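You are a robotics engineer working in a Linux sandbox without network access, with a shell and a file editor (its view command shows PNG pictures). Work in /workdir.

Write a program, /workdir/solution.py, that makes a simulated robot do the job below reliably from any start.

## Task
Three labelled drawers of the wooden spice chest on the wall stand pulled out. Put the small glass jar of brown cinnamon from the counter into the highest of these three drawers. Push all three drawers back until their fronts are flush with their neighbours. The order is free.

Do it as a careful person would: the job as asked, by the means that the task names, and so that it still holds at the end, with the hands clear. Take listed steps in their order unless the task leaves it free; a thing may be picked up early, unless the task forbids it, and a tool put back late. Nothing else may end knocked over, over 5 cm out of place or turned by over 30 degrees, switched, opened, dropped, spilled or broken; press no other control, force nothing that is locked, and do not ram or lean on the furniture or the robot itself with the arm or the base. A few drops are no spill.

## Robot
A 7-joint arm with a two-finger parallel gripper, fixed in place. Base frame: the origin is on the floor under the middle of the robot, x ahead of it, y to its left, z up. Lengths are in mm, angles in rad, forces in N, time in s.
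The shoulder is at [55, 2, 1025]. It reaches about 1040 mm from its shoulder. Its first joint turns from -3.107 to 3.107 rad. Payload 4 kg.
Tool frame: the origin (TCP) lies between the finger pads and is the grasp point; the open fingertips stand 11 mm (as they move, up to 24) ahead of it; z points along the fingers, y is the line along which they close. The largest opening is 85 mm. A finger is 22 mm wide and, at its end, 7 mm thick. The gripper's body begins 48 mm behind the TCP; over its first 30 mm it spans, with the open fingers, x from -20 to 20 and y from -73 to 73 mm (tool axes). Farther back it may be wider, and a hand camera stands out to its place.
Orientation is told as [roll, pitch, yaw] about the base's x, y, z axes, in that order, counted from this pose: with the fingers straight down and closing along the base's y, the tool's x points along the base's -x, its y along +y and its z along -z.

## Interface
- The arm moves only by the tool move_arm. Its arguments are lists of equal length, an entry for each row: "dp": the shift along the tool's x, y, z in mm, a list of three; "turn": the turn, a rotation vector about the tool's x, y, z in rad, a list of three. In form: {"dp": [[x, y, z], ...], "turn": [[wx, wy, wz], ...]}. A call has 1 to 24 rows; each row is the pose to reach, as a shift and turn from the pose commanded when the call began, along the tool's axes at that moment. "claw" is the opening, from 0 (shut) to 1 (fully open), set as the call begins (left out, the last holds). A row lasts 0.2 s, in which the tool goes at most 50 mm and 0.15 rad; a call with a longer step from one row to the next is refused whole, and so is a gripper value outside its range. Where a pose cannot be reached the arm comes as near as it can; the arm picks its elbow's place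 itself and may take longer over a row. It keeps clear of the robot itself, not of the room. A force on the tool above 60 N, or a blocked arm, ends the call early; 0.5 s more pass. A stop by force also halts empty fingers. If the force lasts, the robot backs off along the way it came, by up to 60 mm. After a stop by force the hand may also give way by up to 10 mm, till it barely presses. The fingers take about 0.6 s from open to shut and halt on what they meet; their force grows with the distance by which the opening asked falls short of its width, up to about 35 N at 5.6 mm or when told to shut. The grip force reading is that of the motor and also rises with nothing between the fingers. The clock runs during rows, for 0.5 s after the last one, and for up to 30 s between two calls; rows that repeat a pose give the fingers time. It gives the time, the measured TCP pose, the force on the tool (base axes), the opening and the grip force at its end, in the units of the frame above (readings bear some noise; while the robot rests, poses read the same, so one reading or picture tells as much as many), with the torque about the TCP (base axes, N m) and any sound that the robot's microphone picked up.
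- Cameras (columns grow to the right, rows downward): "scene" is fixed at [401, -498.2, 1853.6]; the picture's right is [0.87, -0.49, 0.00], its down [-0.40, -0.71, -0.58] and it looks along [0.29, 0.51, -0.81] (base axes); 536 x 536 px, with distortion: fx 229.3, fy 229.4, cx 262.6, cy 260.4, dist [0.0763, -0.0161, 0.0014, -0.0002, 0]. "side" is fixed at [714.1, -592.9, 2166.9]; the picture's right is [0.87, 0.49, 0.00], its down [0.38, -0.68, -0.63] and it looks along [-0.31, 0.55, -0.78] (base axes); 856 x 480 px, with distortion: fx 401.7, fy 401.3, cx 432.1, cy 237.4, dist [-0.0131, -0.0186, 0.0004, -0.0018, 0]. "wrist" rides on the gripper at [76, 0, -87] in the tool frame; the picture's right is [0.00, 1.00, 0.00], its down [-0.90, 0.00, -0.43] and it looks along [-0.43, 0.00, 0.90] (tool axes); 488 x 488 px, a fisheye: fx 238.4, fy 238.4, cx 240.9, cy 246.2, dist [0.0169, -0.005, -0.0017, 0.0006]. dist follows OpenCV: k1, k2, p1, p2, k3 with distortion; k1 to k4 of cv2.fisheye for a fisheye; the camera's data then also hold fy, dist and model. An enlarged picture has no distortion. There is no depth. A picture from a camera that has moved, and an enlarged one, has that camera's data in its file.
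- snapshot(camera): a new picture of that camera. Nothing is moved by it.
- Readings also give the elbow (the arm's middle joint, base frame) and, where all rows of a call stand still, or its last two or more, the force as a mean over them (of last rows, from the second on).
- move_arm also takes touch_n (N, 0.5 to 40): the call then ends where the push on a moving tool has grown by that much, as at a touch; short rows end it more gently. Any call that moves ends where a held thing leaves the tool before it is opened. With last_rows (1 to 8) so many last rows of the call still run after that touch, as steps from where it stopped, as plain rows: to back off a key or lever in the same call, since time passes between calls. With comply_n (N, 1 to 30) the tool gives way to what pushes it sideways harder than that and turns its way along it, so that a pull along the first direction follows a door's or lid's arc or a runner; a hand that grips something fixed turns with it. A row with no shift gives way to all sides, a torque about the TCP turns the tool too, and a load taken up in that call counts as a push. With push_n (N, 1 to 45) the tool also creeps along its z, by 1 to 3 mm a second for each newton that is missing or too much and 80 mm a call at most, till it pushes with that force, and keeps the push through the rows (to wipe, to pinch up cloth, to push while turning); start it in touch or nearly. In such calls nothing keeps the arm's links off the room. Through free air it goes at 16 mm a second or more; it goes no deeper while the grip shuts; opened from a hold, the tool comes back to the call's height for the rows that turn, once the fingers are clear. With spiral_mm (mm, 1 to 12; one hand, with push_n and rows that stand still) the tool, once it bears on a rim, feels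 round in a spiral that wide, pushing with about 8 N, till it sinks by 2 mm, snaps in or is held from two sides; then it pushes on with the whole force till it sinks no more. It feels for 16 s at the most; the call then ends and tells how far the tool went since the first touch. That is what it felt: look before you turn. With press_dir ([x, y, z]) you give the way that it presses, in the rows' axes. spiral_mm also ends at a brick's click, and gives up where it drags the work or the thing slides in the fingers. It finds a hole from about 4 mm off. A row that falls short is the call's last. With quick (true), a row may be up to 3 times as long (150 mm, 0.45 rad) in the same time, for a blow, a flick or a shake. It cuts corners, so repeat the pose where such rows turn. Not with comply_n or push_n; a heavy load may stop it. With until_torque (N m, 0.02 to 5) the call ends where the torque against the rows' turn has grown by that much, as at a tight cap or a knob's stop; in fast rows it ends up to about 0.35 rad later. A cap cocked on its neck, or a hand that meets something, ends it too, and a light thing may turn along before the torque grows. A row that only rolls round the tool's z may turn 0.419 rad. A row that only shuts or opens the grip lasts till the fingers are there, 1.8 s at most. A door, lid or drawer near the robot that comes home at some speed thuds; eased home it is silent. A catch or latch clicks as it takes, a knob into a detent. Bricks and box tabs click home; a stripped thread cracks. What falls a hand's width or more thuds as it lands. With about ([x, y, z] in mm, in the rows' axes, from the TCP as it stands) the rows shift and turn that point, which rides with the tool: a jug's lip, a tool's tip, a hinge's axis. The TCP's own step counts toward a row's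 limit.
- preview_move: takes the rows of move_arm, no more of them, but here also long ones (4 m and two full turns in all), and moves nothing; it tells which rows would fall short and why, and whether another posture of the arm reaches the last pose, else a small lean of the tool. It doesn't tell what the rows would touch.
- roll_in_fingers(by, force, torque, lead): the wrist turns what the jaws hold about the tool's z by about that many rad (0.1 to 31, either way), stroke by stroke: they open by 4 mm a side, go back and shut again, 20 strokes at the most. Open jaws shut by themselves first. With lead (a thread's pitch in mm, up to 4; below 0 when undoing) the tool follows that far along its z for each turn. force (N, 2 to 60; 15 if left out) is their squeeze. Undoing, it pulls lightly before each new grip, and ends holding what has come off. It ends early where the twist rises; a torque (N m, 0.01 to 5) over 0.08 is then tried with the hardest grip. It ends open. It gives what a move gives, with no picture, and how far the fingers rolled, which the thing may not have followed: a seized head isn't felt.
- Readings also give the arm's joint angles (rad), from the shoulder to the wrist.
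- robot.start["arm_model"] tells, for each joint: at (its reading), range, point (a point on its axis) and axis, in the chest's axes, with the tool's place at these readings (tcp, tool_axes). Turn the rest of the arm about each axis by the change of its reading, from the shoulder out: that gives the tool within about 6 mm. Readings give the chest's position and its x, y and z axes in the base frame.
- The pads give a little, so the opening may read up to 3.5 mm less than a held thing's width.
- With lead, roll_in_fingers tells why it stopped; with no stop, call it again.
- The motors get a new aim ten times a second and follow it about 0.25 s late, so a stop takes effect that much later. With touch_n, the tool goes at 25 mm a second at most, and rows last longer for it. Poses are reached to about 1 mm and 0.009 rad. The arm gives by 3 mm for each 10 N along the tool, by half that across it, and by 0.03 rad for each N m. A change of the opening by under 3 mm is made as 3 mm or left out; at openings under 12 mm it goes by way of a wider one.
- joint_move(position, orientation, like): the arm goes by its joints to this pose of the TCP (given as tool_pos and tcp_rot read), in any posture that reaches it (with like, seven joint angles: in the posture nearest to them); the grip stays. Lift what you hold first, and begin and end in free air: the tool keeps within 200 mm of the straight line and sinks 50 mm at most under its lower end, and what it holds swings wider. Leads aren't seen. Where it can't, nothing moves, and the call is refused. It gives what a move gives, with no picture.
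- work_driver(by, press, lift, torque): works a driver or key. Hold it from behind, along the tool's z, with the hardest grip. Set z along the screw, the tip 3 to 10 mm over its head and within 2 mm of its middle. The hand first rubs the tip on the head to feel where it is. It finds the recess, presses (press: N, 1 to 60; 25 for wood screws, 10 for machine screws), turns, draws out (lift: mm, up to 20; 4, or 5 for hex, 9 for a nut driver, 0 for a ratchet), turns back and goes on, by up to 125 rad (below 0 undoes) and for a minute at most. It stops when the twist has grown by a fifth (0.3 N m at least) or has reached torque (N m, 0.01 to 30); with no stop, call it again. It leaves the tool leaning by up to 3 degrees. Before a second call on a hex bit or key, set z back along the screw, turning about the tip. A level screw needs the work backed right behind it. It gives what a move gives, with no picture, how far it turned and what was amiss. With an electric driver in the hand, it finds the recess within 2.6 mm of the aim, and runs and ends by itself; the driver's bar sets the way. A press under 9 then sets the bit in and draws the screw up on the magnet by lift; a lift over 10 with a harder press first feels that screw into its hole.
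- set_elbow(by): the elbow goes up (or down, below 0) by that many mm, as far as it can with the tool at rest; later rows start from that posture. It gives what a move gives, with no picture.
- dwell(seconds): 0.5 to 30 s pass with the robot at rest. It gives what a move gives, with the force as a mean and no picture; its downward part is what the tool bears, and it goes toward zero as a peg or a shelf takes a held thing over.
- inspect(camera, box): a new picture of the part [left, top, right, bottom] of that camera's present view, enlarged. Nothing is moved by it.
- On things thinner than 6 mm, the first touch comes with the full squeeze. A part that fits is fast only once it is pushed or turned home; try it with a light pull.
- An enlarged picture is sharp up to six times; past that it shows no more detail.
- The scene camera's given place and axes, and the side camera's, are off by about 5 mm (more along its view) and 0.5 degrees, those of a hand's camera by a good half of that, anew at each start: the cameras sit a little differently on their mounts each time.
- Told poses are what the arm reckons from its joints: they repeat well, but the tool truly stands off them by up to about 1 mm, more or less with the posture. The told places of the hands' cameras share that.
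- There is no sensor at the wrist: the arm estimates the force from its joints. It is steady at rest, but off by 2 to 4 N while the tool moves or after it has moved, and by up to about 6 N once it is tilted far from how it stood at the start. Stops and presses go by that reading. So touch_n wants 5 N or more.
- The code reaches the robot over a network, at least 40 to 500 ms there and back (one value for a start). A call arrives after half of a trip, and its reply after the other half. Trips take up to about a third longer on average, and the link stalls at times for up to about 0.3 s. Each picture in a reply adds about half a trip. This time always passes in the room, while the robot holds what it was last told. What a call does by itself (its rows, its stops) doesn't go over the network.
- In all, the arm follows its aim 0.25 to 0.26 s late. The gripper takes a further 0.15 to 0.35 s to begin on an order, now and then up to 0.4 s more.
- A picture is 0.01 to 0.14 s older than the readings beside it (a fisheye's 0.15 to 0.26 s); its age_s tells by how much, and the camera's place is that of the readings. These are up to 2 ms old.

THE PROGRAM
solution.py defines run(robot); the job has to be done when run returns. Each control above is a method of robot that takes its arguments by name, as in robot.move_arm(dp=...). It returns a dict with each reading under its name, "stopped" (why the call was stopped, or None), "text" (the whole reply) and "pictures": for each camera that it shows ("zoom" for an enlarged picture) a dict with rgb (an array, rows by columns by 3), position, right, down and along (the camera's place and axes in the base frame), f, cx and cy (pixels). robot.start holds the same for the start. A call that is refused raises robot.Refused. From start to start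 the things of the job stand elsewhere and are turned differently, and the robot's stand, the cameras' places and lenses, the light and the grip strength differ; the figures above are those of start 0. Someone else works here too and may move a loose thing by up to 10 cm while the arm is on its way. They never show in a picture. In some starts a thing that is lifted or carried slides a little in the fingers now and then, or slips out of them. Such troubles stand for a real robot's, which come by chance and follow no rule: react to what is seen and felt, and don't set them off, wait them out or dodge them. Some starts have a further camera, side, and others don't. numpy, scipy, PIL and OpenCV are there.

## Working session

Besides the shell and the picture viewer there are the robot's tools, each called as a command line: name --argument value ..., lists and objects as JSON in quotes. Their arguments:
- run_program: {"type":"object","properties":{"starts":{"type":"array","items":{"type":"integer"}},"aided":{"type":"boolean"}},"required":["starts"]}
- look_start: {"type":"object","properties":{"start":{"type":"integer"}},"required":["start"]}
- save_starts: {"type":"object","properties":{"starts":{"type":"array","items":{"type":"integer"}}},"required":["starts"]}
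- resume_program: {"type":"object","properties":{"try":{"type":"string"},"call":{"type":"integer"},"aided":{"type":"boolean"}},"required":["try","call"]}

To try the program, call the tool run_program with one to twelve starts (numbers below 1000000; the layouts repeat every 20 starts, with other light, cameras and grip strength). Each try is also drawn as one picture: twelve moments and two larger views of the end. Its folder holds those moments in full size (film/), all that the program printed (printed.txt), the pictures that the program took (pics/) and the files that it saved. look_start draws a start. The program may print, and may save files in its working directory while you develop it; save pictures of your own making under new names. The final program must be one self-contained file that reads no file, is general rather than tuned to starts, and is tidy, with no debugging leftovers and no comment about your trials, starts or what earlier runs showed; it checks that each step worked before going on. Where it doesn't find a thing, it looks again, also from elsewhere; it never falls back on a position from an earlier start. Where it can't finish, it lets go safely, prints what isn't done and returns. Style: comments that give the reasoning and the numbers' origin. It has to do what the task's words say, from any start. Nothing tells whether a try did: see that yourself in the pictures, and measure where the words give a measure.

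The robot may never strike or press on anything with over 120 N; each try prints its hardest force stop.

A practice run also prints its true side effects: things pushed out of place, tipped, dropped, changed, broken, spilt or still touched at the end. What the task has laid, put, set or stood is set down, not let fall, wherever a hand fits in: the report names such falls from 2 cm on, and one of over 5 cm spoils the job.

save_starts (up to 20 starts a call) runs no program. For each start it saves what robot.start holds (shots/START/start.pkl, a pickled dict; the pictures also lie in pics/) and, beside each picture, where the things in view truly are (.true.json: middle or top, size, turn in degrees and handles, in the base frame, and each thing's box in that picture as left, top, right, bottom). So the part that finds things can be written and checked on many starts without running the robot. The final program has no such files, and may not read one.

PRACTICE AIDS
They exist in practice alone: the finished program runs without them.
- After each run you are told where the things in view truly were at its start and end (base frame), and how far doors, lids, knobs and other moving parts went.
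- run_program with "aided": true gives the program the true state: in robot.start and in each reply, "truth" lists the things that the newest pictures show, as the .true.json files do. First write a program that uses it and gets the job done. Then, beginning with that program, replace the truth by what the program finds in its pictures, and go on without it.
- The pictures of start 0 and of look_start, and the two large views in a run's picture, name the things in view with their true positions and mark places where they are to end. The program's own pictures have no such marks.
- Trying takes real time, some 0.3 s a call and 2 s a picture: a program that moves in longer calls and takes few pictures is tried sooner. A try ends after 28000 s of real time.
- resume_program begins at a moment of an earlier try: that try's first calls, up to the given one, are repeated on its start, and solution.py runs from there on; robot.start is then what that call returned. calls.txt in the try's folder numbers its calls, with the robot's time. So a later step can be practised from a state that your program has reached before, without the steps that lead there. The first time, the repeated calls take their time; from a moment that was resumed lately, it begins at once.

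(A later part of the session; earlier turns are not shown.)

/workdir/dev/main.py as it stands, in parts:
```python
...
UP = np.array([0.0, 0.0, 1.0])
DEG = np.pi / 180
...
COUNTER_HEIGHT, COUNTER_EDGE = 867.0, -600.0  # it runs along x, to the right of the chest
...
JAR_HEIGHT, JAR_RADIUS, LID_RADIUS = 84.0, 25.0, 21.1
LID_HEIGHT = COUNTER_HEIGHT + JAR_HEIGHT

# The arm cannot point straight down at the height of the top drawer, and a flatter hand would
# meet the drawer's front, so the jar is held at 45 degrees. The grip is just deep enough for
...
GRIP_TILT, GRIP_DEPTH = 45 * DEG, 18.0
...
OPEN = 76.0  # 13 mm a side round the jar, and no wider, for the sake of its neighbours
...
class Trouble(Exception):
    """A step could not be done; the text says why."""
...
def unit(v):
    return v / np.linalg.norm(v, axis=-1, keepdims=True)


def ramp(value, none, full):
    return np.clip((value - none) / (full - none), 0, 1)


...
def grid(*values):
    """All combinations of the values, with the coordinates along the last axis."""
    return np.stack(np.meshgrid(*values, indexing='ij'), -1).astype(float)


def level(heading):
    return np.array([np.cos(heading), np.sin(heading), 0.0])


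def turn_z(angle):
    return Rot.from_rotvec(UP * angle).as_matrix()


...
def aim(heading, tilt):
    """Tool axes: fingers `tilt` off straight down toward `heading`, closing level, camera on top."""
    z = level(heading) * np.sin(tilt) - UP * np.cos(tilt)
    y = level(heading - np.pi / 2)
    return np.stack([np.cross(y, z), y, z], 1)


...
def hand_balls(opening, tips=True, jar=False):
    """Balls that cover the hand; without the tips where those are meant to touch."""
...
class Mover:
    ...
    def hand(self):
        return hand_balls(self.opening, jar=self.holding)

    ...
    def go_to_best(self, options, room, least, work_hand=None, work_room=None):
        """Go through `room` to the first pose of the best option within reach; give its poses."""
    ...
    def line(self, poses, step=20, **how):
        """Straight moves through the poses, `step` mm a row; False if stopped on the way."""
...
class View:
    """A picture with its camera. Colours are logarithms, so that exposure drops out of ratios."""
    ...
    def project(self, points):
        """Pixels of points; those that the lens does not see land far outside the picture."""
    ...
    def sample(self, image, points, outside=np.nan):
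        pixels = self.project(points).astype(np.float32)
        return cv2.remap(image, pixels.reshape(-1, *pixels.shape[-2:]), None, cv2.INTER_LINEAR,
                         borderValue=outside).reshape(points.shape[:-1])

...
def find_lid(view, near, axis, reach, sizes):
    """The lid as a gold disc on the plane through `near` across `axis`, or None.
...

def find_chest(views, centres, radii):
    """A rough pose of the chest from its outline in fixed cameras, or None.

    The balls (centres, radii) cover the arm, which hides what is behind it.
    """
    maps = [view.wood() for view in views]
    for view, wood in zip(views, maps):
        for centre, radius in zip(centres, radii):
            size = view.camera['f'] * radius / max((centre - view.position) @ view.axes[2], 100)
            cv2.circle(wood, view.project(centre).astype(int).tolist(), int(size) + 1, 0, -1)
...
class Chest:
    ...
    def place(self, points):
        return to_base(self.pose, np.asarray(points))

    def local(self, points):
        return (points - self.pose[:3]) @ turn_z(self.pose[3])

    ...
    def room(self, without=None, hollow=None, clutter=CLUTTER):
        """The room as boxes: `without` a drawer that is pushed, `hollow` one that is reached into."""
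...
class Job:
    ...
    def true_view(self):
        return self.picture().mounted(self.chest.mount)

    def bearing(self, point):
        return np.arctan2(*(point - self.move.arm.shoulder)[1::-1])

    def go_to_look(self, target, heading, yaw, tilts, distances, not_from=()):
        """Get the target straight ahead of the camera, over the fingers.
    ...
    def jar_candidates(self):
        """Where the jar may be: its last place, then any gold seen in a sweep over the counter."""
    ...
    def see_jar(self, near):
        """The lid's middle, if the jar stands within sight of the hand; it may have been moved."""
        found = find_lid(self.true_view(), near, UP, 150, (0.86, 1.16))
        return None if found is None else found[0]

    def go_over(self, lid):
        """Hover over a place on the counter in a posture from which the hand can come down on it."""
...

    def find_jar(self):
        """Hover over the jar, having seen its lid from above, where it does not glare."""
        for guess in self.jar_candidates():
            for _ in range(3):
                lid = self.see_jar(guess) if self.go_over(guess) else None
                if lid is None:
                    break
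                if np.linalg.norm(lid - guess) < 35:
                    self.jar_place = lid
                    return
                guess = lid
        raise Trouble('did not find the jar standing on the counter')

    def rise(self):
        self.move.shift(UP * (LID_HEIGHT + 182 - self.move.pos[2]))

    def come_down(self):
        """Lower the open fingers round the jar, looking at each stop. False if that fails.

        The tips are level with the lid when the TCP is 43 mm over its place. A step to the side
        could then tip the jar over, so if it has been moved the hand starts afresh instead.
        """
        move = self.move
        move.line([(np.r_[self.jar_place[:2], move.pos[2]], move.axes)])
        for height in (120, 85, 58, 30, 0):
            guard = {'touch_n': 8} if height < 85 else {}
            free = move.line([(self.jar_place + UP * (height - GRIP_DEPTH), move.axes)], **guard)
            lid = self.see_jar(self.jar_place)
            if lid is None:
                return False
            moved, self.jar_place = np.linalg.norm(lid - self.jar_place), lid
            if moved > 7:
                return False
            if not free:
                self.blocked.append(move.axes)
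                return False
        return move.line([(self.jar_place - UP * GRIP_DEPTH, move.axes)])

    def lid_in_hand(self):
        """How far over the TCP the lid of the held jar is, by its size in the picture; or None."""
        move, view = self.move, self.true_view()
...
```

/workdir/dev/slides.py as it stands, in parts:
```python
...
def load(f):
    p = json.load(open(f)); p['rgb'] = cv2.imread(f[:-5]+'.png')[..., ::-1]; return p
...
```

View /workdir/dev/lying1.png

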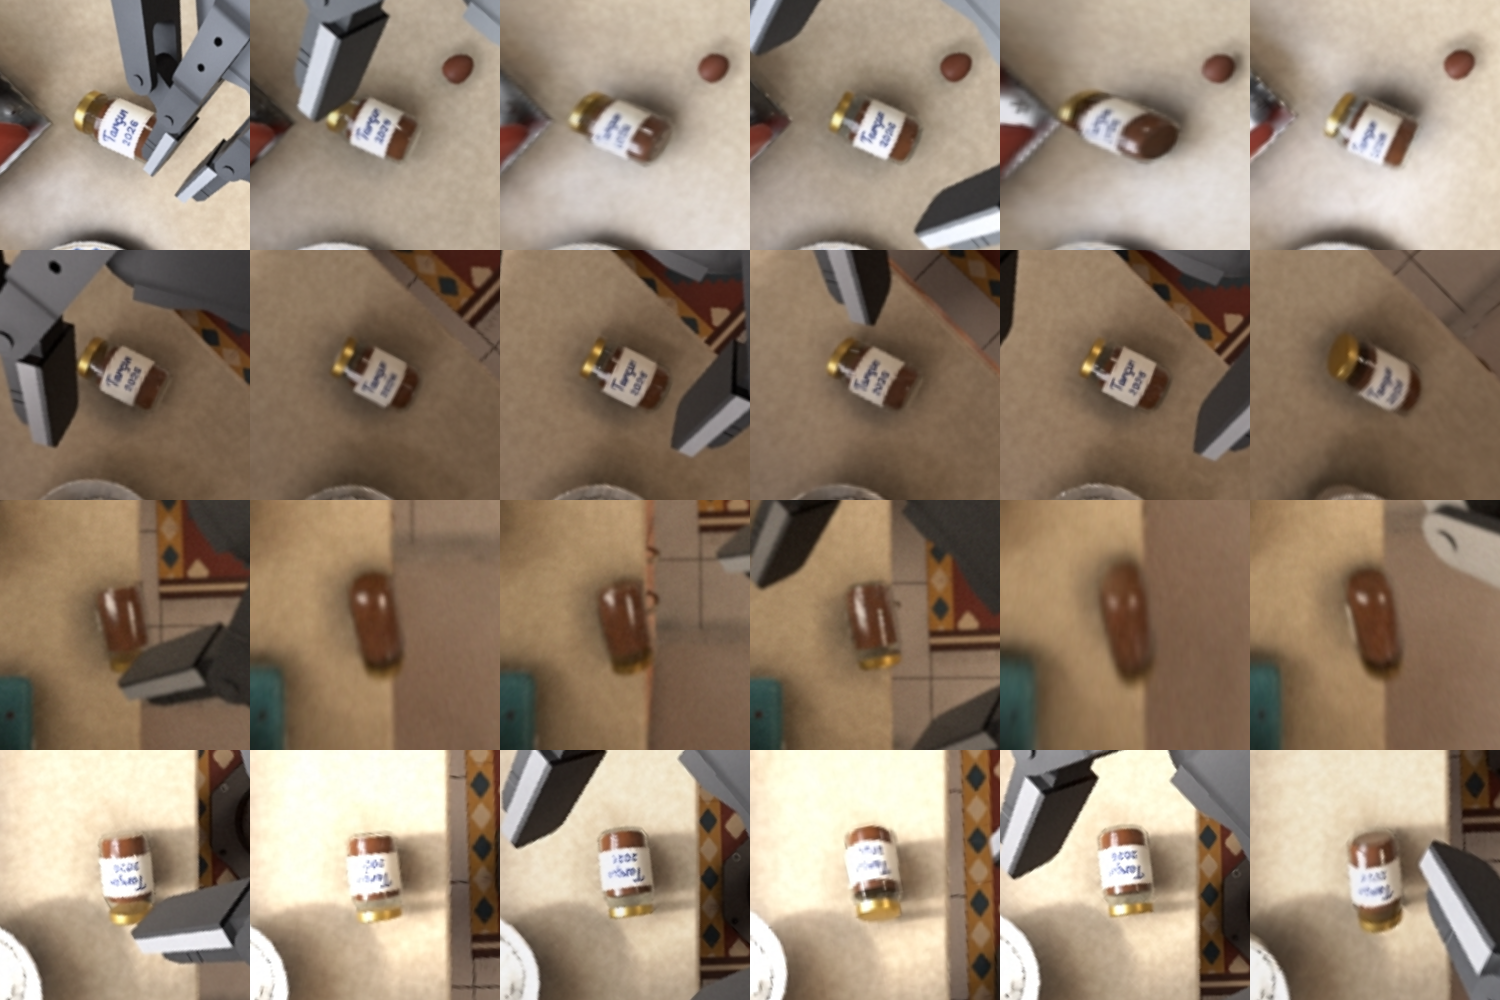

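```bash
cd /workdir && cp dev/main.py dev/good3.py && python - <<'EOF'
s = open('dev/main.py').read()
s = s.replace('''LID_HEIGHT = COUNTER_HEIGHT + JAR_HEIGHT
''', '''LID_HEIGHT = COUNTER_HEIGHT + JAR_HEIGHT
FALLEN_HEIGHT = COUNTER_HEIGHT + JAR_RADIUS  # of its axis when it lies on its side
''')
s = s.replace('''def find_chest(views, centres, radii):
''', '''def find_fallen(view, near, reach):
    """The jar on its side, seen from above: the middles of its foot and its lid, or None.

    The label may face any way, but a brown band at the foot and a gold one at the lid always
    show. Each stands out from its surroundings by about 0.3.
    """
    steps = np.arange(-reach, reach, 2)
    points = grid(near[0] + steps, near[1] + steps, [FALLEN_HEIGHT])[:, :, 0]
    brown, gold = (np.nan_to_num(view.sample(image, points))
                   for image in (view.colours[0] - view.colours[1], view.gold()))
    patch, best, found = grid(*[np.arange(-60, 61, 2)] * 2), 0.12, None
    for heading in np.arange(0, 360, 3) * DEG:
        along, across = np.moveaxis(patch @ turn_z(heading)[:2, :2], -1, 0)
        score = 1
        for image, end, (inner, outer), radius in ((brown, -1, (26, 39), 21), (gold, 1, (31, 42), 20)):
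            band, rim = (ramp(end * along, inner - 1, inner + 1) * ramp(end * along - more, outer + 1, outer - 1)
                         * ramp(abs(across) - more, radius + 1, radius - 1) for more in (0, 10))
            rim -= band
            score *= np.maximum(cv2.filter2D(image, -1, band / band.sum() - rim / rim.sum()), 0) ** 0.5
        if score.max() > best:
            best, middle = score.max(), points.reshape(-1, 3)[score.argmax()]
            found = middle + np.outer([-0.5, 0.5], level(heading) * JAR_HEIGHT)
    find_fallen.best = best
    return found


def find_chest(views, centres, radii):
''')
open('dev/main.py', 'w').write(s)
EOF
cat > dev/t_fallen.py <<'EOF'
import sys, pickle, glob, time
sys.path.insert(0, 'dev')
import numpy as np, cv2
from main import *
tiles = []
for d in sys.argv[1:]:
    rec = pickle.load(open(glob.glob(f'runs/{d}/**/pics.pkl', recursive=True)[0], 'rb'))
    for k, r in enumerate(rec):
        j = [o for o in r['truth'] if o['name'] == 'cinnamon jar']
        if not j or j[0]['tilt'] < 45: continue
        v = View(r['pic']); c = np.array(j[0]['centre'])
        off = np.degrees(np.arctan2(np.linalg.norm((v.position - c)[:2]), (v.position - c)[2]))
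        if off > 35: continue
        t = time.time(); f = find_fallen(v, c + [40, -30, 0], 200); t = time.time() - t
        st = np.arange(-80, 80, 0.8)
        px = v.project(c + np.dstack([grid(st, st), np.zeros((200, 200))])).astype(np.float32)
        im = cv2.remap(r['pic']['rgb'], px, None, cv2.INTER_LINEAR)
        if f is not None:
            a, b = [tuple(int(x) for x in ((p - c)[1::-1] + 80) / 0.8) for p in f]
            cv2.arrowedLine(im, a, b, (0, 255, 0), 1)
            print(d, k, f'off {off:.0f} score {find_fallen.best:.2f} err', np.round(f.mean(0) - c)[:2], 'head', round(np.degrees(np.arctan2(*(f[1] - f[0])[1::-1]))), f'{t:.1f}s')
        else: print(d, k, f'off {off:.0f} None')
        tiles.append(im)
tiles += [np.zeros((200, 200, 3), np.uint8)] * (-len(tiles) % 8)
cv2.imwrite('dev/lying2.png', np.vstack([np.hstack(tiles[i:i + 8]) for i in range(0, len(tiles), 8)])[..., ::-1])
EOF
python dev/t_fallen.py 020_start42 020_start47 020_start53 020_start41
```

```text
020_start42 14 off 18 score 0.35 err [ -80. -224.] head 33 0.5s
020_start42 15 off 11 score 0.26 err [ -44. -214.] head 60 0.5s
020_start42 16 off 31 score 0.28 err [ -74. -200.] head -102 0.5s
020_start42 17 off 5 score 0.25 err [2. 0.] head -114 0.5s
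020_start42 19 off 27 score 0.27 err [ 2. -2.] head -120 0.5s
020_start42 20 off 26 score 0.33 err [ -40. -176.] head 9 0.5s
020_start42 21 off 4 score 0.24 err [2. 0.] head -114 0.5s
020_start42 23 off 8 score 0.25 err [2. 0.] head -114 0.5s
020_start47 19 off 11 score 0.25 err [-2. -4.] head -117 0.5s
020_start47 20 off 14 score 0.26 err [-104.   96.] head -48 0.5s
020_start47 21 off 8 score 0.26 err [0. 0.] head -117 0.5s
020_start47 22 off 18 score 0.27 err [-124.  102.] head -108 0.5s
020_start47 23 off 5 score 0.25 err [0. 0.] head -117 0.5s
020_start47 24 off 34 score 0.13 err [0. 6.] head -114 0.5s
020_start47 25 off 11 score 0.23 err [0. 0.] head -117 0.5s
020_start47 26 off 16 score 0.30 err [-154.   34.] head 177 0.5s
020_start47 27 off 8 score 0.26 err [0. 0.] head -117 0.5s
020_start47 28 off 25 score 0.24 err [-2.  2.] head -117 0.5s
020_start47 29 off 9 score 0.26 err [0. 0.] head -117 0.5s
020_start47 31 off 15 score 0.16 err [-94.  42.] head -96 0.5s
020_start53 14 off 11 score 0.19 err [-66.  74.] head -93 0.5s
020_start53 16 off 25 score 0.23 err [-150.  136.] head 90 0.5s
020_start53 17 off 3 score 0.20 err [ 2. -2.] head 12 0.5s
020_start53 21 off 4 score 0.19 err [ 2. -2.] head 12 0.6s
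020_start41 21 off 12 score 0.25 err [4. 0.] head 6 0.5s
020_start41 22 off 7 score 0.23 err [-108.  116.] head -18 0.5s
020_start41 23 off 5 score 0.20 err [-2.  0.] head 6 0.5s
020_start41 24 off 21 score 0.34 err [-148.  160.] head 153 0.5s
020_start41 25 off 8 score 0.21 err [-4.  0.] head 6 0.5s
020_start41 26 off 27 score 0.18 err [-100.  104.] head -177 0.5s
020_start41 27 off 2 score 0.21 err [0. 2.] head 6 0.5s
020_start41 28 off 16 score 0.23 err [-120.  142.] head 132 0.5s
020_start41 29 off 4 score 0.20 err [-2.  2.] head 6 0.6s
020_start41 30 off 23 score 0.23 err [2. 0.] head 12 0.5s
```

View /workdir/dev/lying2.png

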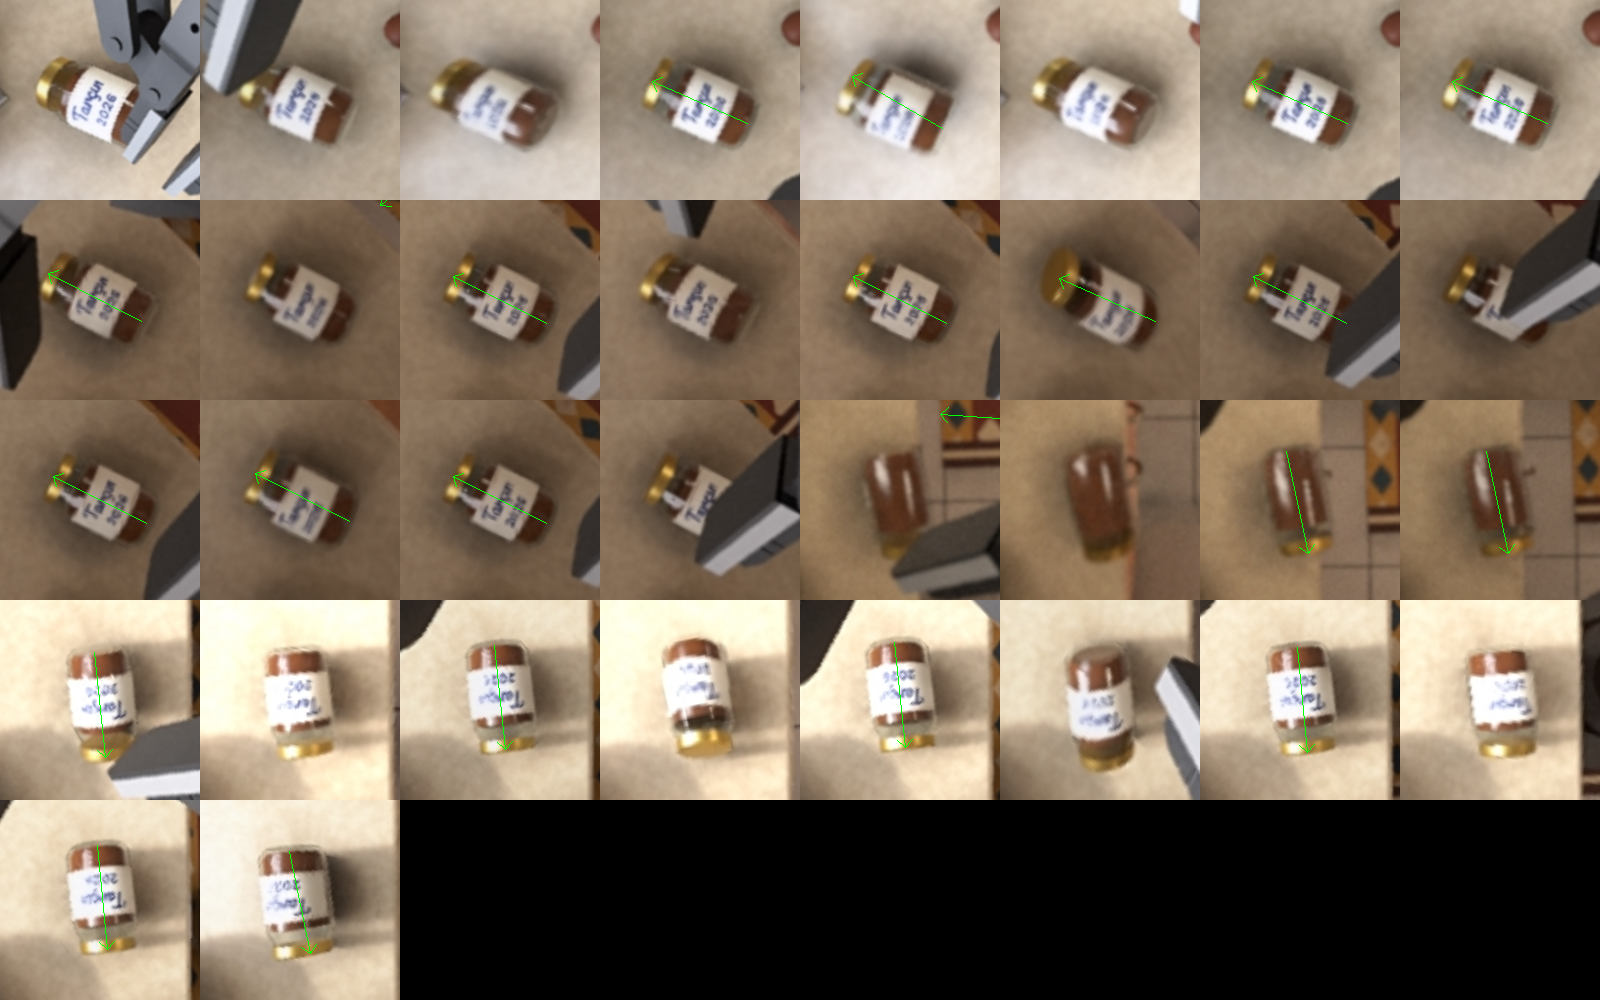

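```bash
cd /workdir && cat > dev/t_fallen2.py <<'EOF'
import sys, pickle, glob, time
sys.path.insert(0, 'dev')
import numpy as np, cv2
from main import *
rows = []
for d, ks, head in (('020_start42', (16, 20), -114), ('020_start47', (22,), -117), ('020_start53', (16,), 12), ('020_start41', (22,), 6)):
    rec = pickle.load(open(glob.glob(f'runs/{d}/**/pics.pkl', recursive=True)[0], 'rb'))
    for k in ks:
        r = rec[k]; c = np.array([o for o in r['truth'] if o['name'] == 'cinnamon jar'][0]['centre'])
        v = View(r['pic']); st = np.arange(-250, 250, 1.6)
        pts = c + np.dstack([grid(st, st), np.zeros((len(st),) * 2)])
        im = cv2.remap(r['pic']['rgb'], v.project(pts).astype(np.float32), None, cv2.INTER_LINEAR)
        col = np.array([v.sample(ch, pts) for ch in v.colours])
        med = np.nanmedian(col[:, 110:200, 110:200], (1, 2), keepdims=True); R, G, B = col - med
        al, ac = np.moveaxis((pts - c) @ turn_z(head * DEG), -1, 0)[:2]
        for name, m in (('foot', (al < -27) & (al > -38) & (abs(ac) < 18)), ('lid', (al > 33) & (al < 41) & (abs(ac) < 18))):
            print(d, k, name, 'g', np.round(np.quantile(G[m], [.15, .5, .85]), 2), 'r-g', np.round(np.quantile((R - G)[m], [.15, .5, .85]), 2), 'g-b', np.round(np.quantile((G - B)[m], [.15, .5, .85]), 2))
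        f = lambda x: np.repeat(np.clip(np.nan_to_num(x) * 200 + 80, 0, 255).astype(np.uint8)[..., None], 3, 2)
        rows.append(np.vstack([im, f(R - G), f(G - B - 0.7 * np.maximum(R - G, 0))]))
cv2.imwrite('dev/lying3.png', np.hstack(rows)[..., ::-1])
EOF
python dev/t_fallen2.py
```

```text
020_start42 16 foot g [-1.01 -0.83 -0.7 ] r-g [0.13 0.21 0.28] g-b [0.08 0.11 0.15]
020_start42 16 lid g [-1.05 -0.85 -0.63] r-g [0.12 0.18 0.22] g-b [0.18 0.42 0.56]
020_start42 20 foot g [-0.97 -0.76 -0.61] r-g [0.11 0.22 0.3 ] g-b [0.06 0.1  0.16]
020_start42 20 lid g [-0.92 -0.74 -0.61] r-g [0.11 0.15 0.19] g-b [0.18 0.39 0.49]
020_start47 22 foot g [-0.9  -0.84 -0.65] r-g [0.15 0.26 0.29] g-b [0.08 0.13 0.15]
020_start47 22 lid g [-0.62 -0.24  0.26] r-g [-0.05  0.09  0.14] g-b [0.09 0.33 0.46]
020_start53 16 foot g [-0.61 -0.39  0.14] r-g [-0.01  0.15  0.26] g-b [-0.1   0.07  0.16]
020_start53 16 lid g [-0.78 -0.69 -0.52] r-g [0.13 0.15 0.19] g-b [0.35 0.47 0.54]
020_start41 22 foot g [-1.15 -0.83 -0.22] r-g [0.1  0.32 0.41] g-b [-0.06  0.17  0.24]
020_start41 22 lid g [-0.5  -0.39  0.  ] r-g [-0.02  0.11  0.18] g-b [0.04 0.27 0.51]
```

View /workdir/dev/lying3.png

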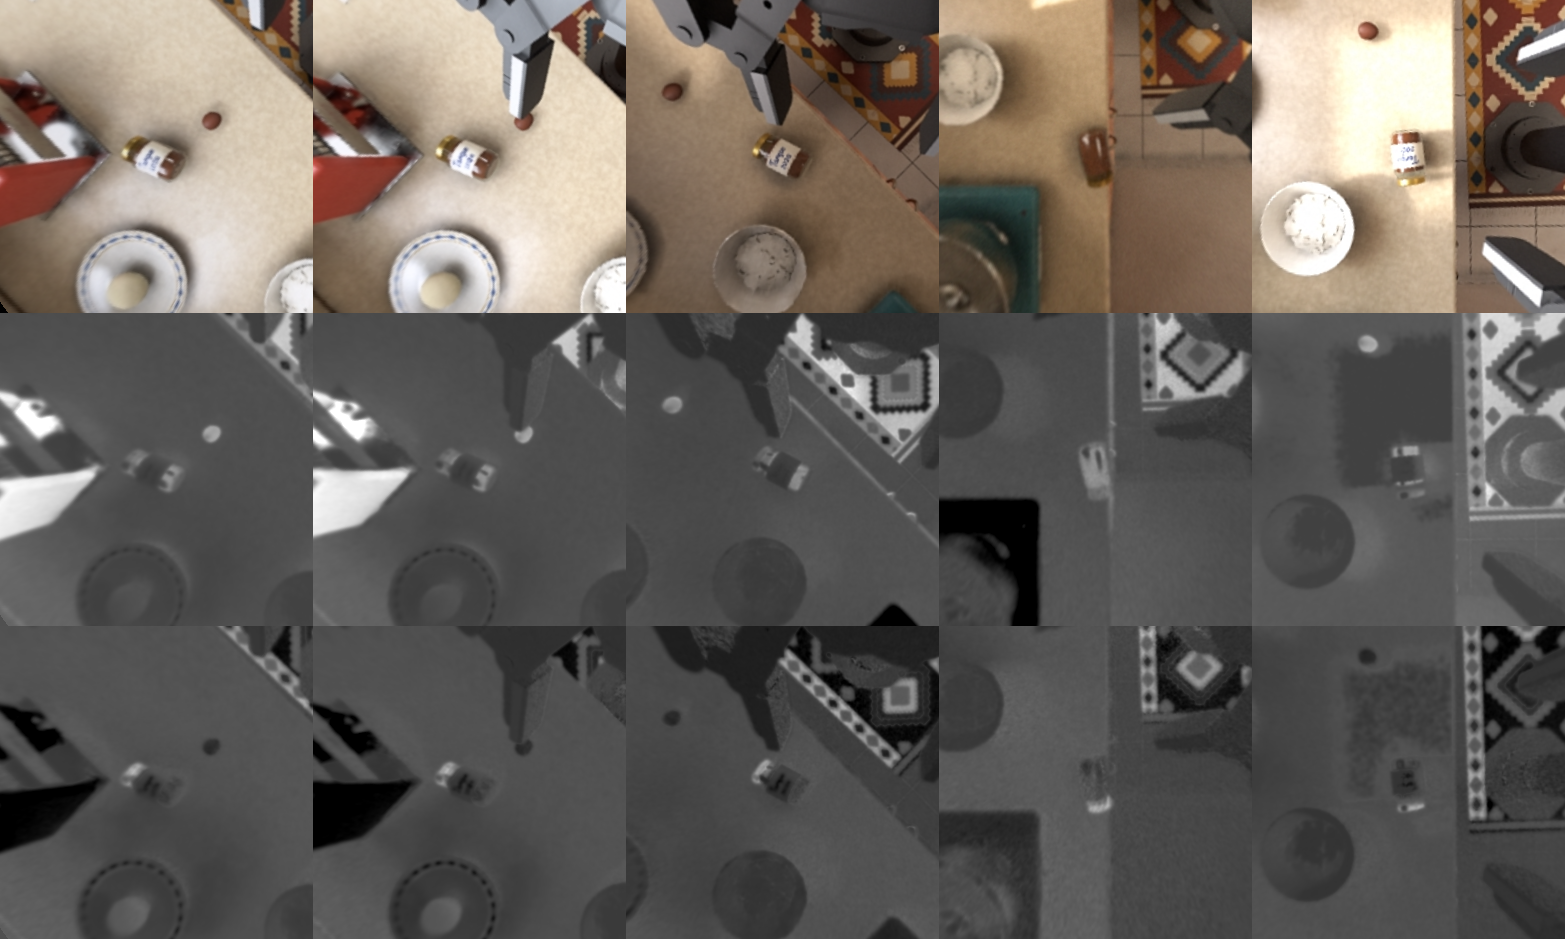

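```bash
cd /workdir && python - <<'EOF'
s = open('dev/main.py').read()
a = s.index('def find_fallen'); b = s.index('def find_chest')
s = s[:a] + '''def find_fallen(view, points, valid):
    """The jar on its side within a level 2 mm grid of points: its foot and its lid, or None.

    The label may face any way, but a brown band at the foot and a gold one at the lid always
    show from above. Each stands out from the counter by about 0.3; what is redder is not the jar.
    """
    maps = []
    for image in (view.colours[0] - view.colours[1], view.gold()):
        flat = view.sample(image, points)
        maps.append(np.nan_to_num(np.clip(flat - np.nanmedian(flat[valid]), 0, 0.4)))
    patch, best, found = grid(*[np.arange(-60, 61, 2)] * 2), 0.1, None
    for heading in np.arange(0, 360, 3) * DEG:
        along, across = np.moveaxis(patch @ turn_z(heading)[:2, :2], -1, 0)
        score = valid
        for flat, middle in zip(maps, (-33, 37)):  # each band is 12 by 41 mm
            outside = np.maximum(abs(along - middle) - 6, abs(across) - 20.5)
            band = ramp(outside, 1, -1)
            rim = ramp(outside, 11, 9) * (along * np.sign(middle) > abs(middle) - 6) * (1 - band)
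            score = score * np.maximum(cv2.filter2D(flat, -1, band / band.sum() - rim / rim.sum()), 0) ** 0.5
        if score.max() > best:
            best, centre = score.max(), points.reshape(-1, 3)[score.argmax()]
            found = centre + np.outer([-0.5, 0.5], level(heading) * JAR_HEIGHT)
    find_fallen.best = best
    return found


''' + s[b:]
open('dev/main.py', 'w').write(s)
EOF
cat > dev/t_fallen.py <<'EOF'
import sys, pickle, glob, time
sys.path.insert(0, 'dev')
import numpy as np, cv2
from main import *
import warnings; warnings.simplefilter('ignore')
mode = sys.argv[1]
for pat in sys.argv[2:]:
  for d in sorted(glob.glob('runs/' + pat)):
    fs = glob.glob(f'{d}/**/pics.pkl', recursive=True)
    if not fs: continue
    rec = pickle.load(open(fs[0], 'rb')); pose = None; out = []
    for k, r in enumerate(rec):
        for o in r['truth'] or []:
            if o['name'] == 'cinnamon drawer':
                ax = unit(np.array(o['axis'])); pose = np.r_[np.array(o['handles'][0]) - ax * o['now'], np.arctan2(-ax[1], -ax[0])]
        j = [o for o in r['truth'] or [] if o['name'] == 'cinnamon jar']
        if not j or pose is None or j[0]['centre'][2] > 912 or (j[0]['tilt'] > 45) != (mode == 'lying'): continue
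        v = View(r['pic']); c = np.array(j[0]['centre'])
        off = np.degrees(np.arctan2(np.linalg.norm((v.position - c)[:2]), (v.position - c)[2]))
        if off > 35 or v.position[2] < 1190: continue
        st = np.arange(-200, 200, 2); pts = grid(c[0] + 40 + st, c[1] - 30 + st, [FALLEN_HEIGHT])[:, :, 0]
        valid = ((pts - pose[:3]) @ turn_z(pose[3]))[..., 1] < COUNTER_EDGE
        f = find_fallen(v, pts, valid)
        out.append(f'[{off:.0f}: ' + ('-]' if f is None else f'{find_fallen.best:.2f} e{np.linalg.norm((f.mean(0) - c)[:2]):.0f} h{np.degrees(np.arctan2(*(f[1] - f[0])[1::-1])):.0f}]'))
    print(d[5:], ' '.join(out))
EOF
python dev/t_fallen.py lying '020_*'; python dev/t_fallen.py standing '020_*' '017_*'
```

```text
020_start40 
020_start41 [12: 0.23 e4 h6] [7: 0.21 e2 h6] [5: 0.21 e2 h6] [21: 0.15 e6 h6] [8: 0.21 e4 h6] [27: 0.17 e8 h6] [2: 0.21 e2 h6] [16: 0.22 e3 h6] [4: 0.21 e3 h6] [23: 0.22 e2 h12]
020_start42 [11: 0.20 e3 h-114] [31: 0.18 e6 h-114] [5: 0.25 e2 h-114] [27: 0.24 e3 h-120] [26: 0.20 e6 h-114] [4: 0.24 e2 h-114] [8: 0.24 e2 h-114]
020_start47 [11: 0.25 e4 h-117] [14: 0.25 e2 h-117] [8: 0.26 e0 h-117] [18: 0.23 e3 h-117] [5: 0.25 e0 h-117] [34: 0.15 e6 h-117] [11: 0.19 e0 h-117] [16: 0.17 e3 h-120] [8: 0.26 e0 h-117] [25: 0.24 e3 h-117] [9: 0.26 e0 h-117] [15: -]
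020_start53 [11: 0.14 e6 h0] [25: 0.16 e8 h-6] [3: 0.18 e2 h9] [4: 0.18 e3 h12]
020_start54 
020_start40 [21: 0.13 e20 h-60] [2: 0.11 e17 h-42] [2: 0.11 e23 h-57] [2: 0.12 e20 h-42]
020_start41 [9: -] [2: -] [10: 0.13 e49 h-96] [1: 0.12 e92 h-18]
020_start42 [26: -] [4: 0.13 e50 h-15]
020_start47 [33: -] [29: 0.13 e14 h42] [2: 0.11 e47 h-60] [10: -] [1: -]
020_start53 [32: 0.14 e14 h0] [2: -]
020_start54 [33: 0.16 e32 h-126] [2: 0.12 e52 h-78] [2: 0.13 e52 h-78] [10: 0.14 e44 h-135] [1: 0.15 e45 h-120]
017_start20 [21: 0.11 e22 h-63] [1: 0.11 e16 h-42]
017_start21 [8: 0.12 e8 h-84] [1: 0.11 e14 h-84]
017_start22 [26: -] [4: 0.11 e50 h-9]
017_start23 [15: -] [1: -]
017_start25 [26: -] [1: 0.10 e48 h-93]
017_start27 [33: -] [29: 0.12 e17 h48] [2: 0.10 e47 h-66]
017_start28 [2: 0.14 e25 h-96] [1: 0.11 e42 h-108]
017_start30 [28: 0.10 e16 h-90] [3: -]
017_start31 [25: 0.20 e34 h-90] [2: 0.14 e36 h-90]
017_start32 [35: -] [5: 0.16 e44 h6]
017_start33 [32: 0.19 e24 h0] [2: -]
017_start34 [33: 0.13 e27 h-144] [4: 0.10 e52 h-78] [13: 0.13 e37 h-174] [1: -]
```

```bash
cd /workdir && python - <<'EOF'
s = open('dev/main.py').read()
s = s.replace('''        score = valid
        for flat, middle in zip(maps, (-33, 37)):  # each band is 12 by 41 mm
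''', '''        contrasts = []
        for flat, middle in zip(maps, (-33, 37)):  # each band is 12 by 41 mm
''').replace('''            score = score * np.maximum(cv2.filter2D(flat, -1, band / band.sum() - rim / rim.sum()), 0) ** 0.5
''', '''            contrasts.append(cv2.filter2D(flat, -1, band / band.sum() - rim / rim.sum()))
        score = valid / np.mean(1 / np.maximum(contrasts, 1e-3), 0)  # high only if both bands show
''').replace("best, found = grid(*[np.arange(-60, 61, 2)] * 2), 0.1, None", "best, found = grid(*[np.arange(-60, 61, 2)] * 2), 0.07, None")
open('dev/main.py', 'w').write(s)
EOF
python dev/t_fallen.py lying '020_*'; python dev/t_fallen.py standing '020_*' '017_*'; sed -n 1,60p dev/fake2.py
```

```text
020_start40 
020_start41 [12: 0.23 e4 h6] [7: 0.21 e2 h6] [5: 0.20 e2 h6] [21: 0.15 e6 h6] [8: 0.21 e4 h6] [27: 0.16 e8 h6] [2: 0.21 e2 h6] [16: 0.22 e3 h6] [4: 0.20 e3 h6] [23: 0.22 e2 h12]
020_start42 [11: 0.19 e3 h-114] [31: 0.18 e6 h-114] [5: 0.25 e2 h-114] [27: 0.24 e3 h-120] [26: 0.20 e4 h-114] [4: 0.24 e2 h-114] [8: 0.24 e2 h-114]
020_start47 [11: 0.25 e4 h-117] [14: 0.25 e2 h-117] [8: 0.26 e0 h-117] [18: 0.23 e3 h-117] [5: 0.25 e0 h-117] [34: 0.15 e6 h-117] [11: 0.18 e0 h-117] [16: 0.16 e8 h-132] [8: 0.26 e0 h-117] [25: 0.24 e3 h-117] [9: 0.26 e0 h-117] [15: -]
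020_start53 [11: 0.14 e6 h0] [25: 0.16 e8 h-6] [3: 0.17 e2 h9] [4: 0.17 e3 h12]
020_start54 
020_start40 [21: 0.11 e29 h-39] [2: 0.08 e17 h-42] [2: 0.10 e26 h-48] [2: 0.09 e20 h-42]
020_start41 [9: -] [2: 0.08 e56 h-87] [10: 0.12 e51 h-96] [1: 0.11 e52 h-99]
020_start42 [26: -] [4: 0.13 e49 h-12]
020_start47 [33: -] [29: 0.12 e17 h42] [2: 0.11 e47 h-60] [10: 0.09 e50 h-39] [1: 0.08 e78 h39]
020_start53 [32: 0.13 e18 h0] [2: 0.09 e39 h-105]
020_start54 [33: 0.15 e32 h-126] [2: 0.11 e52 h-78] [2: 0.12 e51 h-81] [10: 0.13 e44 h-135] [1: 0.14 e45 h-120]
017_start20 [21: 0.09 e26 h-39] [1: 0.09 e28 h-51]
017_start21 [8: 0.08 e10 h-84] [1: 0.10 e48 h-87]
017_start22 [26: -] [4: 0.11 e50 h-9]
017_start23 [15: -] [1: -]
017_start25 [26: 0.08 e19 h0] [1: 0.10 e48 h-93]
017_start27 [33: -] [29: 0.11 e20 h45] [2: 0.10 e47 h-66]
017_start28 [2: 0.10 e25 h-93] [1: 0.11 e42 h-108]
017_start30 [28: 0.09 e18 h-90] [3: -]
017_start31 [25: 0.19 e33 h-90] [2: 0.14 e36 h-90]
017_start32 [35: -] [5: 0.15 e44 h6]
017_start33 [32: 0.18 e24 h0] [2: 0.09 e32 h-90]
017_start34 [33: 0.13 e27 h-144] [4: 0.10 e52 h-78] [13: 0.11 e37 h-171] [1: -]
"""kinematic fake: tests the planner of main.py with true perception"""
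import util, sys, time, numpy as np
np.set_printoptions(precision=2,suppress=True,linewidth=200)
def trial(i,seed,src,verbose=False):
    ns={}; exec(src,ns)
    Rot=ns['Rot']; FD=ns['FINGERS_DOWN']; UP=ns['UP']
    s,seen=util.load_start(i); R,o=util.chest_frame(seen); h=np.arctan2(R[1,0],R[0,0])
    rng=np.random.default_rng(seed*100+i)
    arm=ns['Arm'](s)
    jar=np.array(seen['cinnamon jar']['centre'],float); jar[2]=ns['LID_HEIGHT']
    if seed%2: 
        a=rng.uniform(0,7); jar[:2]+=rng.uniform(40,100)*np.array([np.cos(a),np.sin(a)])
    true=ns['Chest'](np.r_[o,h]); true.surveyed=True; true.out={(0,0):120.,(1,2):100.,(2,1):80.}
    L=[]; st=dict(mingap=99,own=99,length=0,routes=[],fail=0)
    class F:
        class Refused(Exception): pass
        start=s; q=np.array(s['joint angles']); w=85; t=0
        def rep(self):
            _,_,p,R=arm.forward(self.q)
            return {'time':self.t,'joint angles':self.q.tolist(),'tool_pos':p[0].tolist(),'tcp_rot':Rot.from_matrix(R[0]@FD).as_euler('xyz').tolist(),'contact_force':[0,0,0],'grip_width':self.w,'stopped':None}
        def joint_move(self,position,orientation,like):
            qs=np.linspace(self.q,like,12)
            c,r=arm.balls(qs,ns['hand_balls'](self.w,jar=job.move.holding))
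            st['mingap']=min(st['mingap'],(true.room()(c)-r).min()); st['own']=min(st['own'],(ns['box_distance'](c,ns['OWN_BOXES'])-r).min())
            if job.move.holding: st['lean']=max(st.get('lean',0),np.degrees(np.arccos(np.clip((arm.forward(qs)[3]@ns['JAR_AXIS'])[:,2].min(),-1,1))))
            st['length']+=np.linalg.norm(like-self.q)
            self.t+=1+np.abs(like-self.q).max()*2; self.q=np.array(like); return self.rep()
        def move_arm(self,dp,turn,claw=None,touch_n=None):
            _,_,p,R=arm.forward(self.q)
            if touch_n and len(dp)>8 and np.linalg.norm(dp[0])<2.1: dp=dp[:len(dp)//2+1]
            for d,t in zip(dp,turn):
                q,ok=arm.follow(self.q[None],p[0]+R[0]@d,R[0]@Rot.from_rotvec(t).as_matrix()); self.q=q[0]
                if not ok[0] or arm.slack(self.q)<0: L.append(f'short {self.q}')
            if claw is not None:
                self.w=claw*85
                if claw==0 and np.linalg.norm(p[0]-jar)<30: self.w=49.6
            self.t+=0.5+0.2*len(dp); return self.rep()
        def dwell(self,seconds): return self.rep()
    Job,Chest,Mover=ns['Job'],ns['Chest'],ns['Mover']
    ns['View']=lambda p:None
    ns['find_chest']=lambda *a: np.r_[o+R@[rng.uniform(-30,20),rng.uniform(-20,20),0],h+rng.normal(0,0.02)]
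    class V:
        def __init__(s_): s_.position=job.move.pos+job.move.axes@ns['CAMERA']
        def mounted(s_,e): return s_
    Job.picture=lambda s_:V()
    err=R@[rng.normal(0,1.5),rng.normal(0,1.5),0]
    def add_look(c,v):
        c.looks.append(0); c.pose=np.r_[o+err,h]
        for d in true.out:
            if c.since[d]: true.out[d]=min(true.out[d],0.3)
        c.out.update(true.out)
        for d in c.seen: c.seen[d]+=1
    Chest.add_look=add_look
    ns['find_gold']=lambda *a:[jar+[3,3,0]]
    Job.see_jar=lambda s_,near:jar.copy()
    Job.lid_in_hand=lambda s_:18.
    ns['find_lid']=lambda *a:(0,1)
    oldr=Mover.route
    def route(m,goal,room):
        w=oldr(m,goal,room)
```

```bash
cd /workdir && python - <<'EOF'
s = open('dev/main.py').read()
s = s.replace("best, found = grid(*[np.arange(-60, 61, 2)] * 2), 0.07, None", "best, found = grid(*[np.arange(-60, 61, 2)] * 2), 0.11, None")
s = s.replace("Each stands out from the counter by about 0.3; what is redder is not the jar.", "Each stands out from the counter by about 0.25.")
old = s[s.index('    def find_jar(self):'):s.index('    def rise(self):')]
new = '''    def find_jar(self):
        """Hover over the jar, having seen its lid from above, where it does not glare."""
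        for guess in self.jar_candidates():
            for _ in range(6):
                lid = self.see_jar(guess) if self.go_over(guess) else None
                if lid is not None and np.linalg.norm(lid - guess) < 35:
                    self.jar_place = lid
                    return
                if lid is None and (self.jar_place is None or not self.set_upright(guess)):
                    break
                guess = self.jar_place if lid is None else lid
        raise Trouble('did not find the jar on the counter')

    def see_fallen(self, near, reach):
        """Foot and lid of the jar if it lies on its side near a place, or None."""
        view = self.true_view()
        if find_lid(view, np.r_[near[:2], LID_HEIGHT], UP, reach, (0.86, 1.16)):
            return None  # it stands, which from aside looks much the same
        steps = np.arange(-reach, reach, 2)
        points = grid(near[0] + steps, near[1] + steps, [FALLEN_HEIGHT])[:, :, 0]
        return find_fallen(view, points, self.chest.local(points)[..., 1] < COUNTER_EDGE)

    def ways_up(self, foot, lid):
        """Options to take the fallen jar lengthwise and put it back on its old place.

        Taken at 45 degrees from the lid's end, it is upright after half a roll of the hand. Where
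        the hand cannot come from that end, it lays the jar down with the lid toward the counter's
        edge, for a second grip. The hand keeps to the edge's side, away from the other things.
        """
        along, to_edge = unit(lid - foot), level(self.chest.pose[3] + np.pi / 2)
        # 52 mm from the foot the palm clears the lid; 4 mm over the axis the tips clear the counter.
        grip = foot + along * 52 + UP * 4
        options = []
        for from_lid, tilt in product((0, 1), (GRIP_TILT, 30 * DEG, 15 * DEG)):
            R = aim(np.arctan2(along[1], along[0]) + from_lid * np.pi, tilt)
            turns = [(10 - 4 * turn_z(angle) @ along @ to_edge, UP * angle, grip[2])
                     for angle in np.arange(-180, 181, 20) * DEG if angle]
            if from_lid and tilt == GRIP_TILT:
                turns += [(0, R[:, 2] * angle, COUNTER_HEIGHT + 52) for angle in (np.pi, -np.pi)]
            for cost, turn, height in turns:
                down = np.r_[self.jar_place[:2], height]
                poses = [(grip + UP * rise, R) for rise in (210, 130, 60, 0)]
                poses += [(grip + (down - grip) * share + UP * 130,
                           Rot.from_rotvec(turn * share).as_matrix() @ R) for share in np.linspace(0, 1, 7)]
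                poses += [(down + UP * rise, poses[-1][1]) for rise in (20, -6)]
                leaning = np.maximum([poses[k][1][:, 2] @ to_edge for k in (0, -1)], 0)
                alike = sum(R[:, 2] @ other[:, 2] > 0.99 for other in self.blocked)
                options.append((cost + leaning @ [40, 10] + 12 * alike, poses))
        return options

    def set_upright(self, near):
        """Take a step toward standing up a jar that has fallen over. False if none is seen."""
        chest, move = self.chest, self.move
        target = np.r_[near[:2], FALLEN_HEIGHT]
        if not self.go_to_look(target, self.bearing(target), 0, (10, 20, 35, 50), (370, 310, 430)):
            return False
        ends = self.see_fallen(target, 220)
        for _ in range(3):  # till a look from the hand's place over it agrees with the plan
            poses = ends is not None and move.go_to_best(self.ways_up(*ends), chest.room(), -25,
                                                         hand_balls(OPEN), chest.room(clutter=10))
            if not poses:
                return False
            planned, ends = ends, self.see_fallen(ends.mean(0), 120)
            if ends is not None and np.abs(ends - planned).max() < 5:
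                break
        else:
            return False
        if move.line(poses[1:4], 5, touch_n=8):
            move.grip(0)
            if move.opening > JAR_RADIUS + LID_RADIUS and move.line(poses[4:-2]):
                if move.line(poses[-2:-1], 5, touch_n=12):
                    move.line(poses[-1:], 2, touch_n=8)
                else:  # something is in the way: back to where it lay
                    self.blocked.append(poses[0][1])
                    move.line(poses[-3:2:-1])
            move.grip(OPEN)
        else:
            self.blocked.append(poses[0][1])
        self.rise()
        return True

'''
s = s.replace(old, new)
open('dev/main.py', 'w').write(s)
EOF
sed -n 60,120p dev/fake2.py
```

```text
        w=oldr(m,goal,room)
        if w is None: st['fail']+=1
        else: st['routes'].append((round(float(np.linalg.norm(goal-m.q)),1),round(float(np.linalg.norm(np.diff([m.q,*w],axis=0),axis=1).sum()),1)))
        return w
    Mover.route=route
    f=F(); job=Job(f); job.move.random=np.random.default_rng(seed); t=time.time()
    try: job.work(); e='ok'
    except ns['Trouble'] as x: e=f'TROUBLE {x}'
    print(i,seed,e,f't {f.t:.0f} cpu {time.time()-t:.0f} len {st["length"]:.0f} gap {st["mingap"]:.0f} own {st["own"]:.0f} nofind {st["fail"]} lean {st.get("lean",0):.0f}',' '.join(f'{a}>{b}' if b>a+0.6 else f'{a}' for a,b in st['routes']),L[:2],flush=True)
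if __name__=='__main__':
    from multiprocessing import Pool
    src=open('main.py').read()
    starts=eval(sys.argv[1]); seeds=eval(sys.argv[2])
    with Pool(2) as p: p.starmap(trial,[(i,k,src) for i in starts for k in seeds],1)
```

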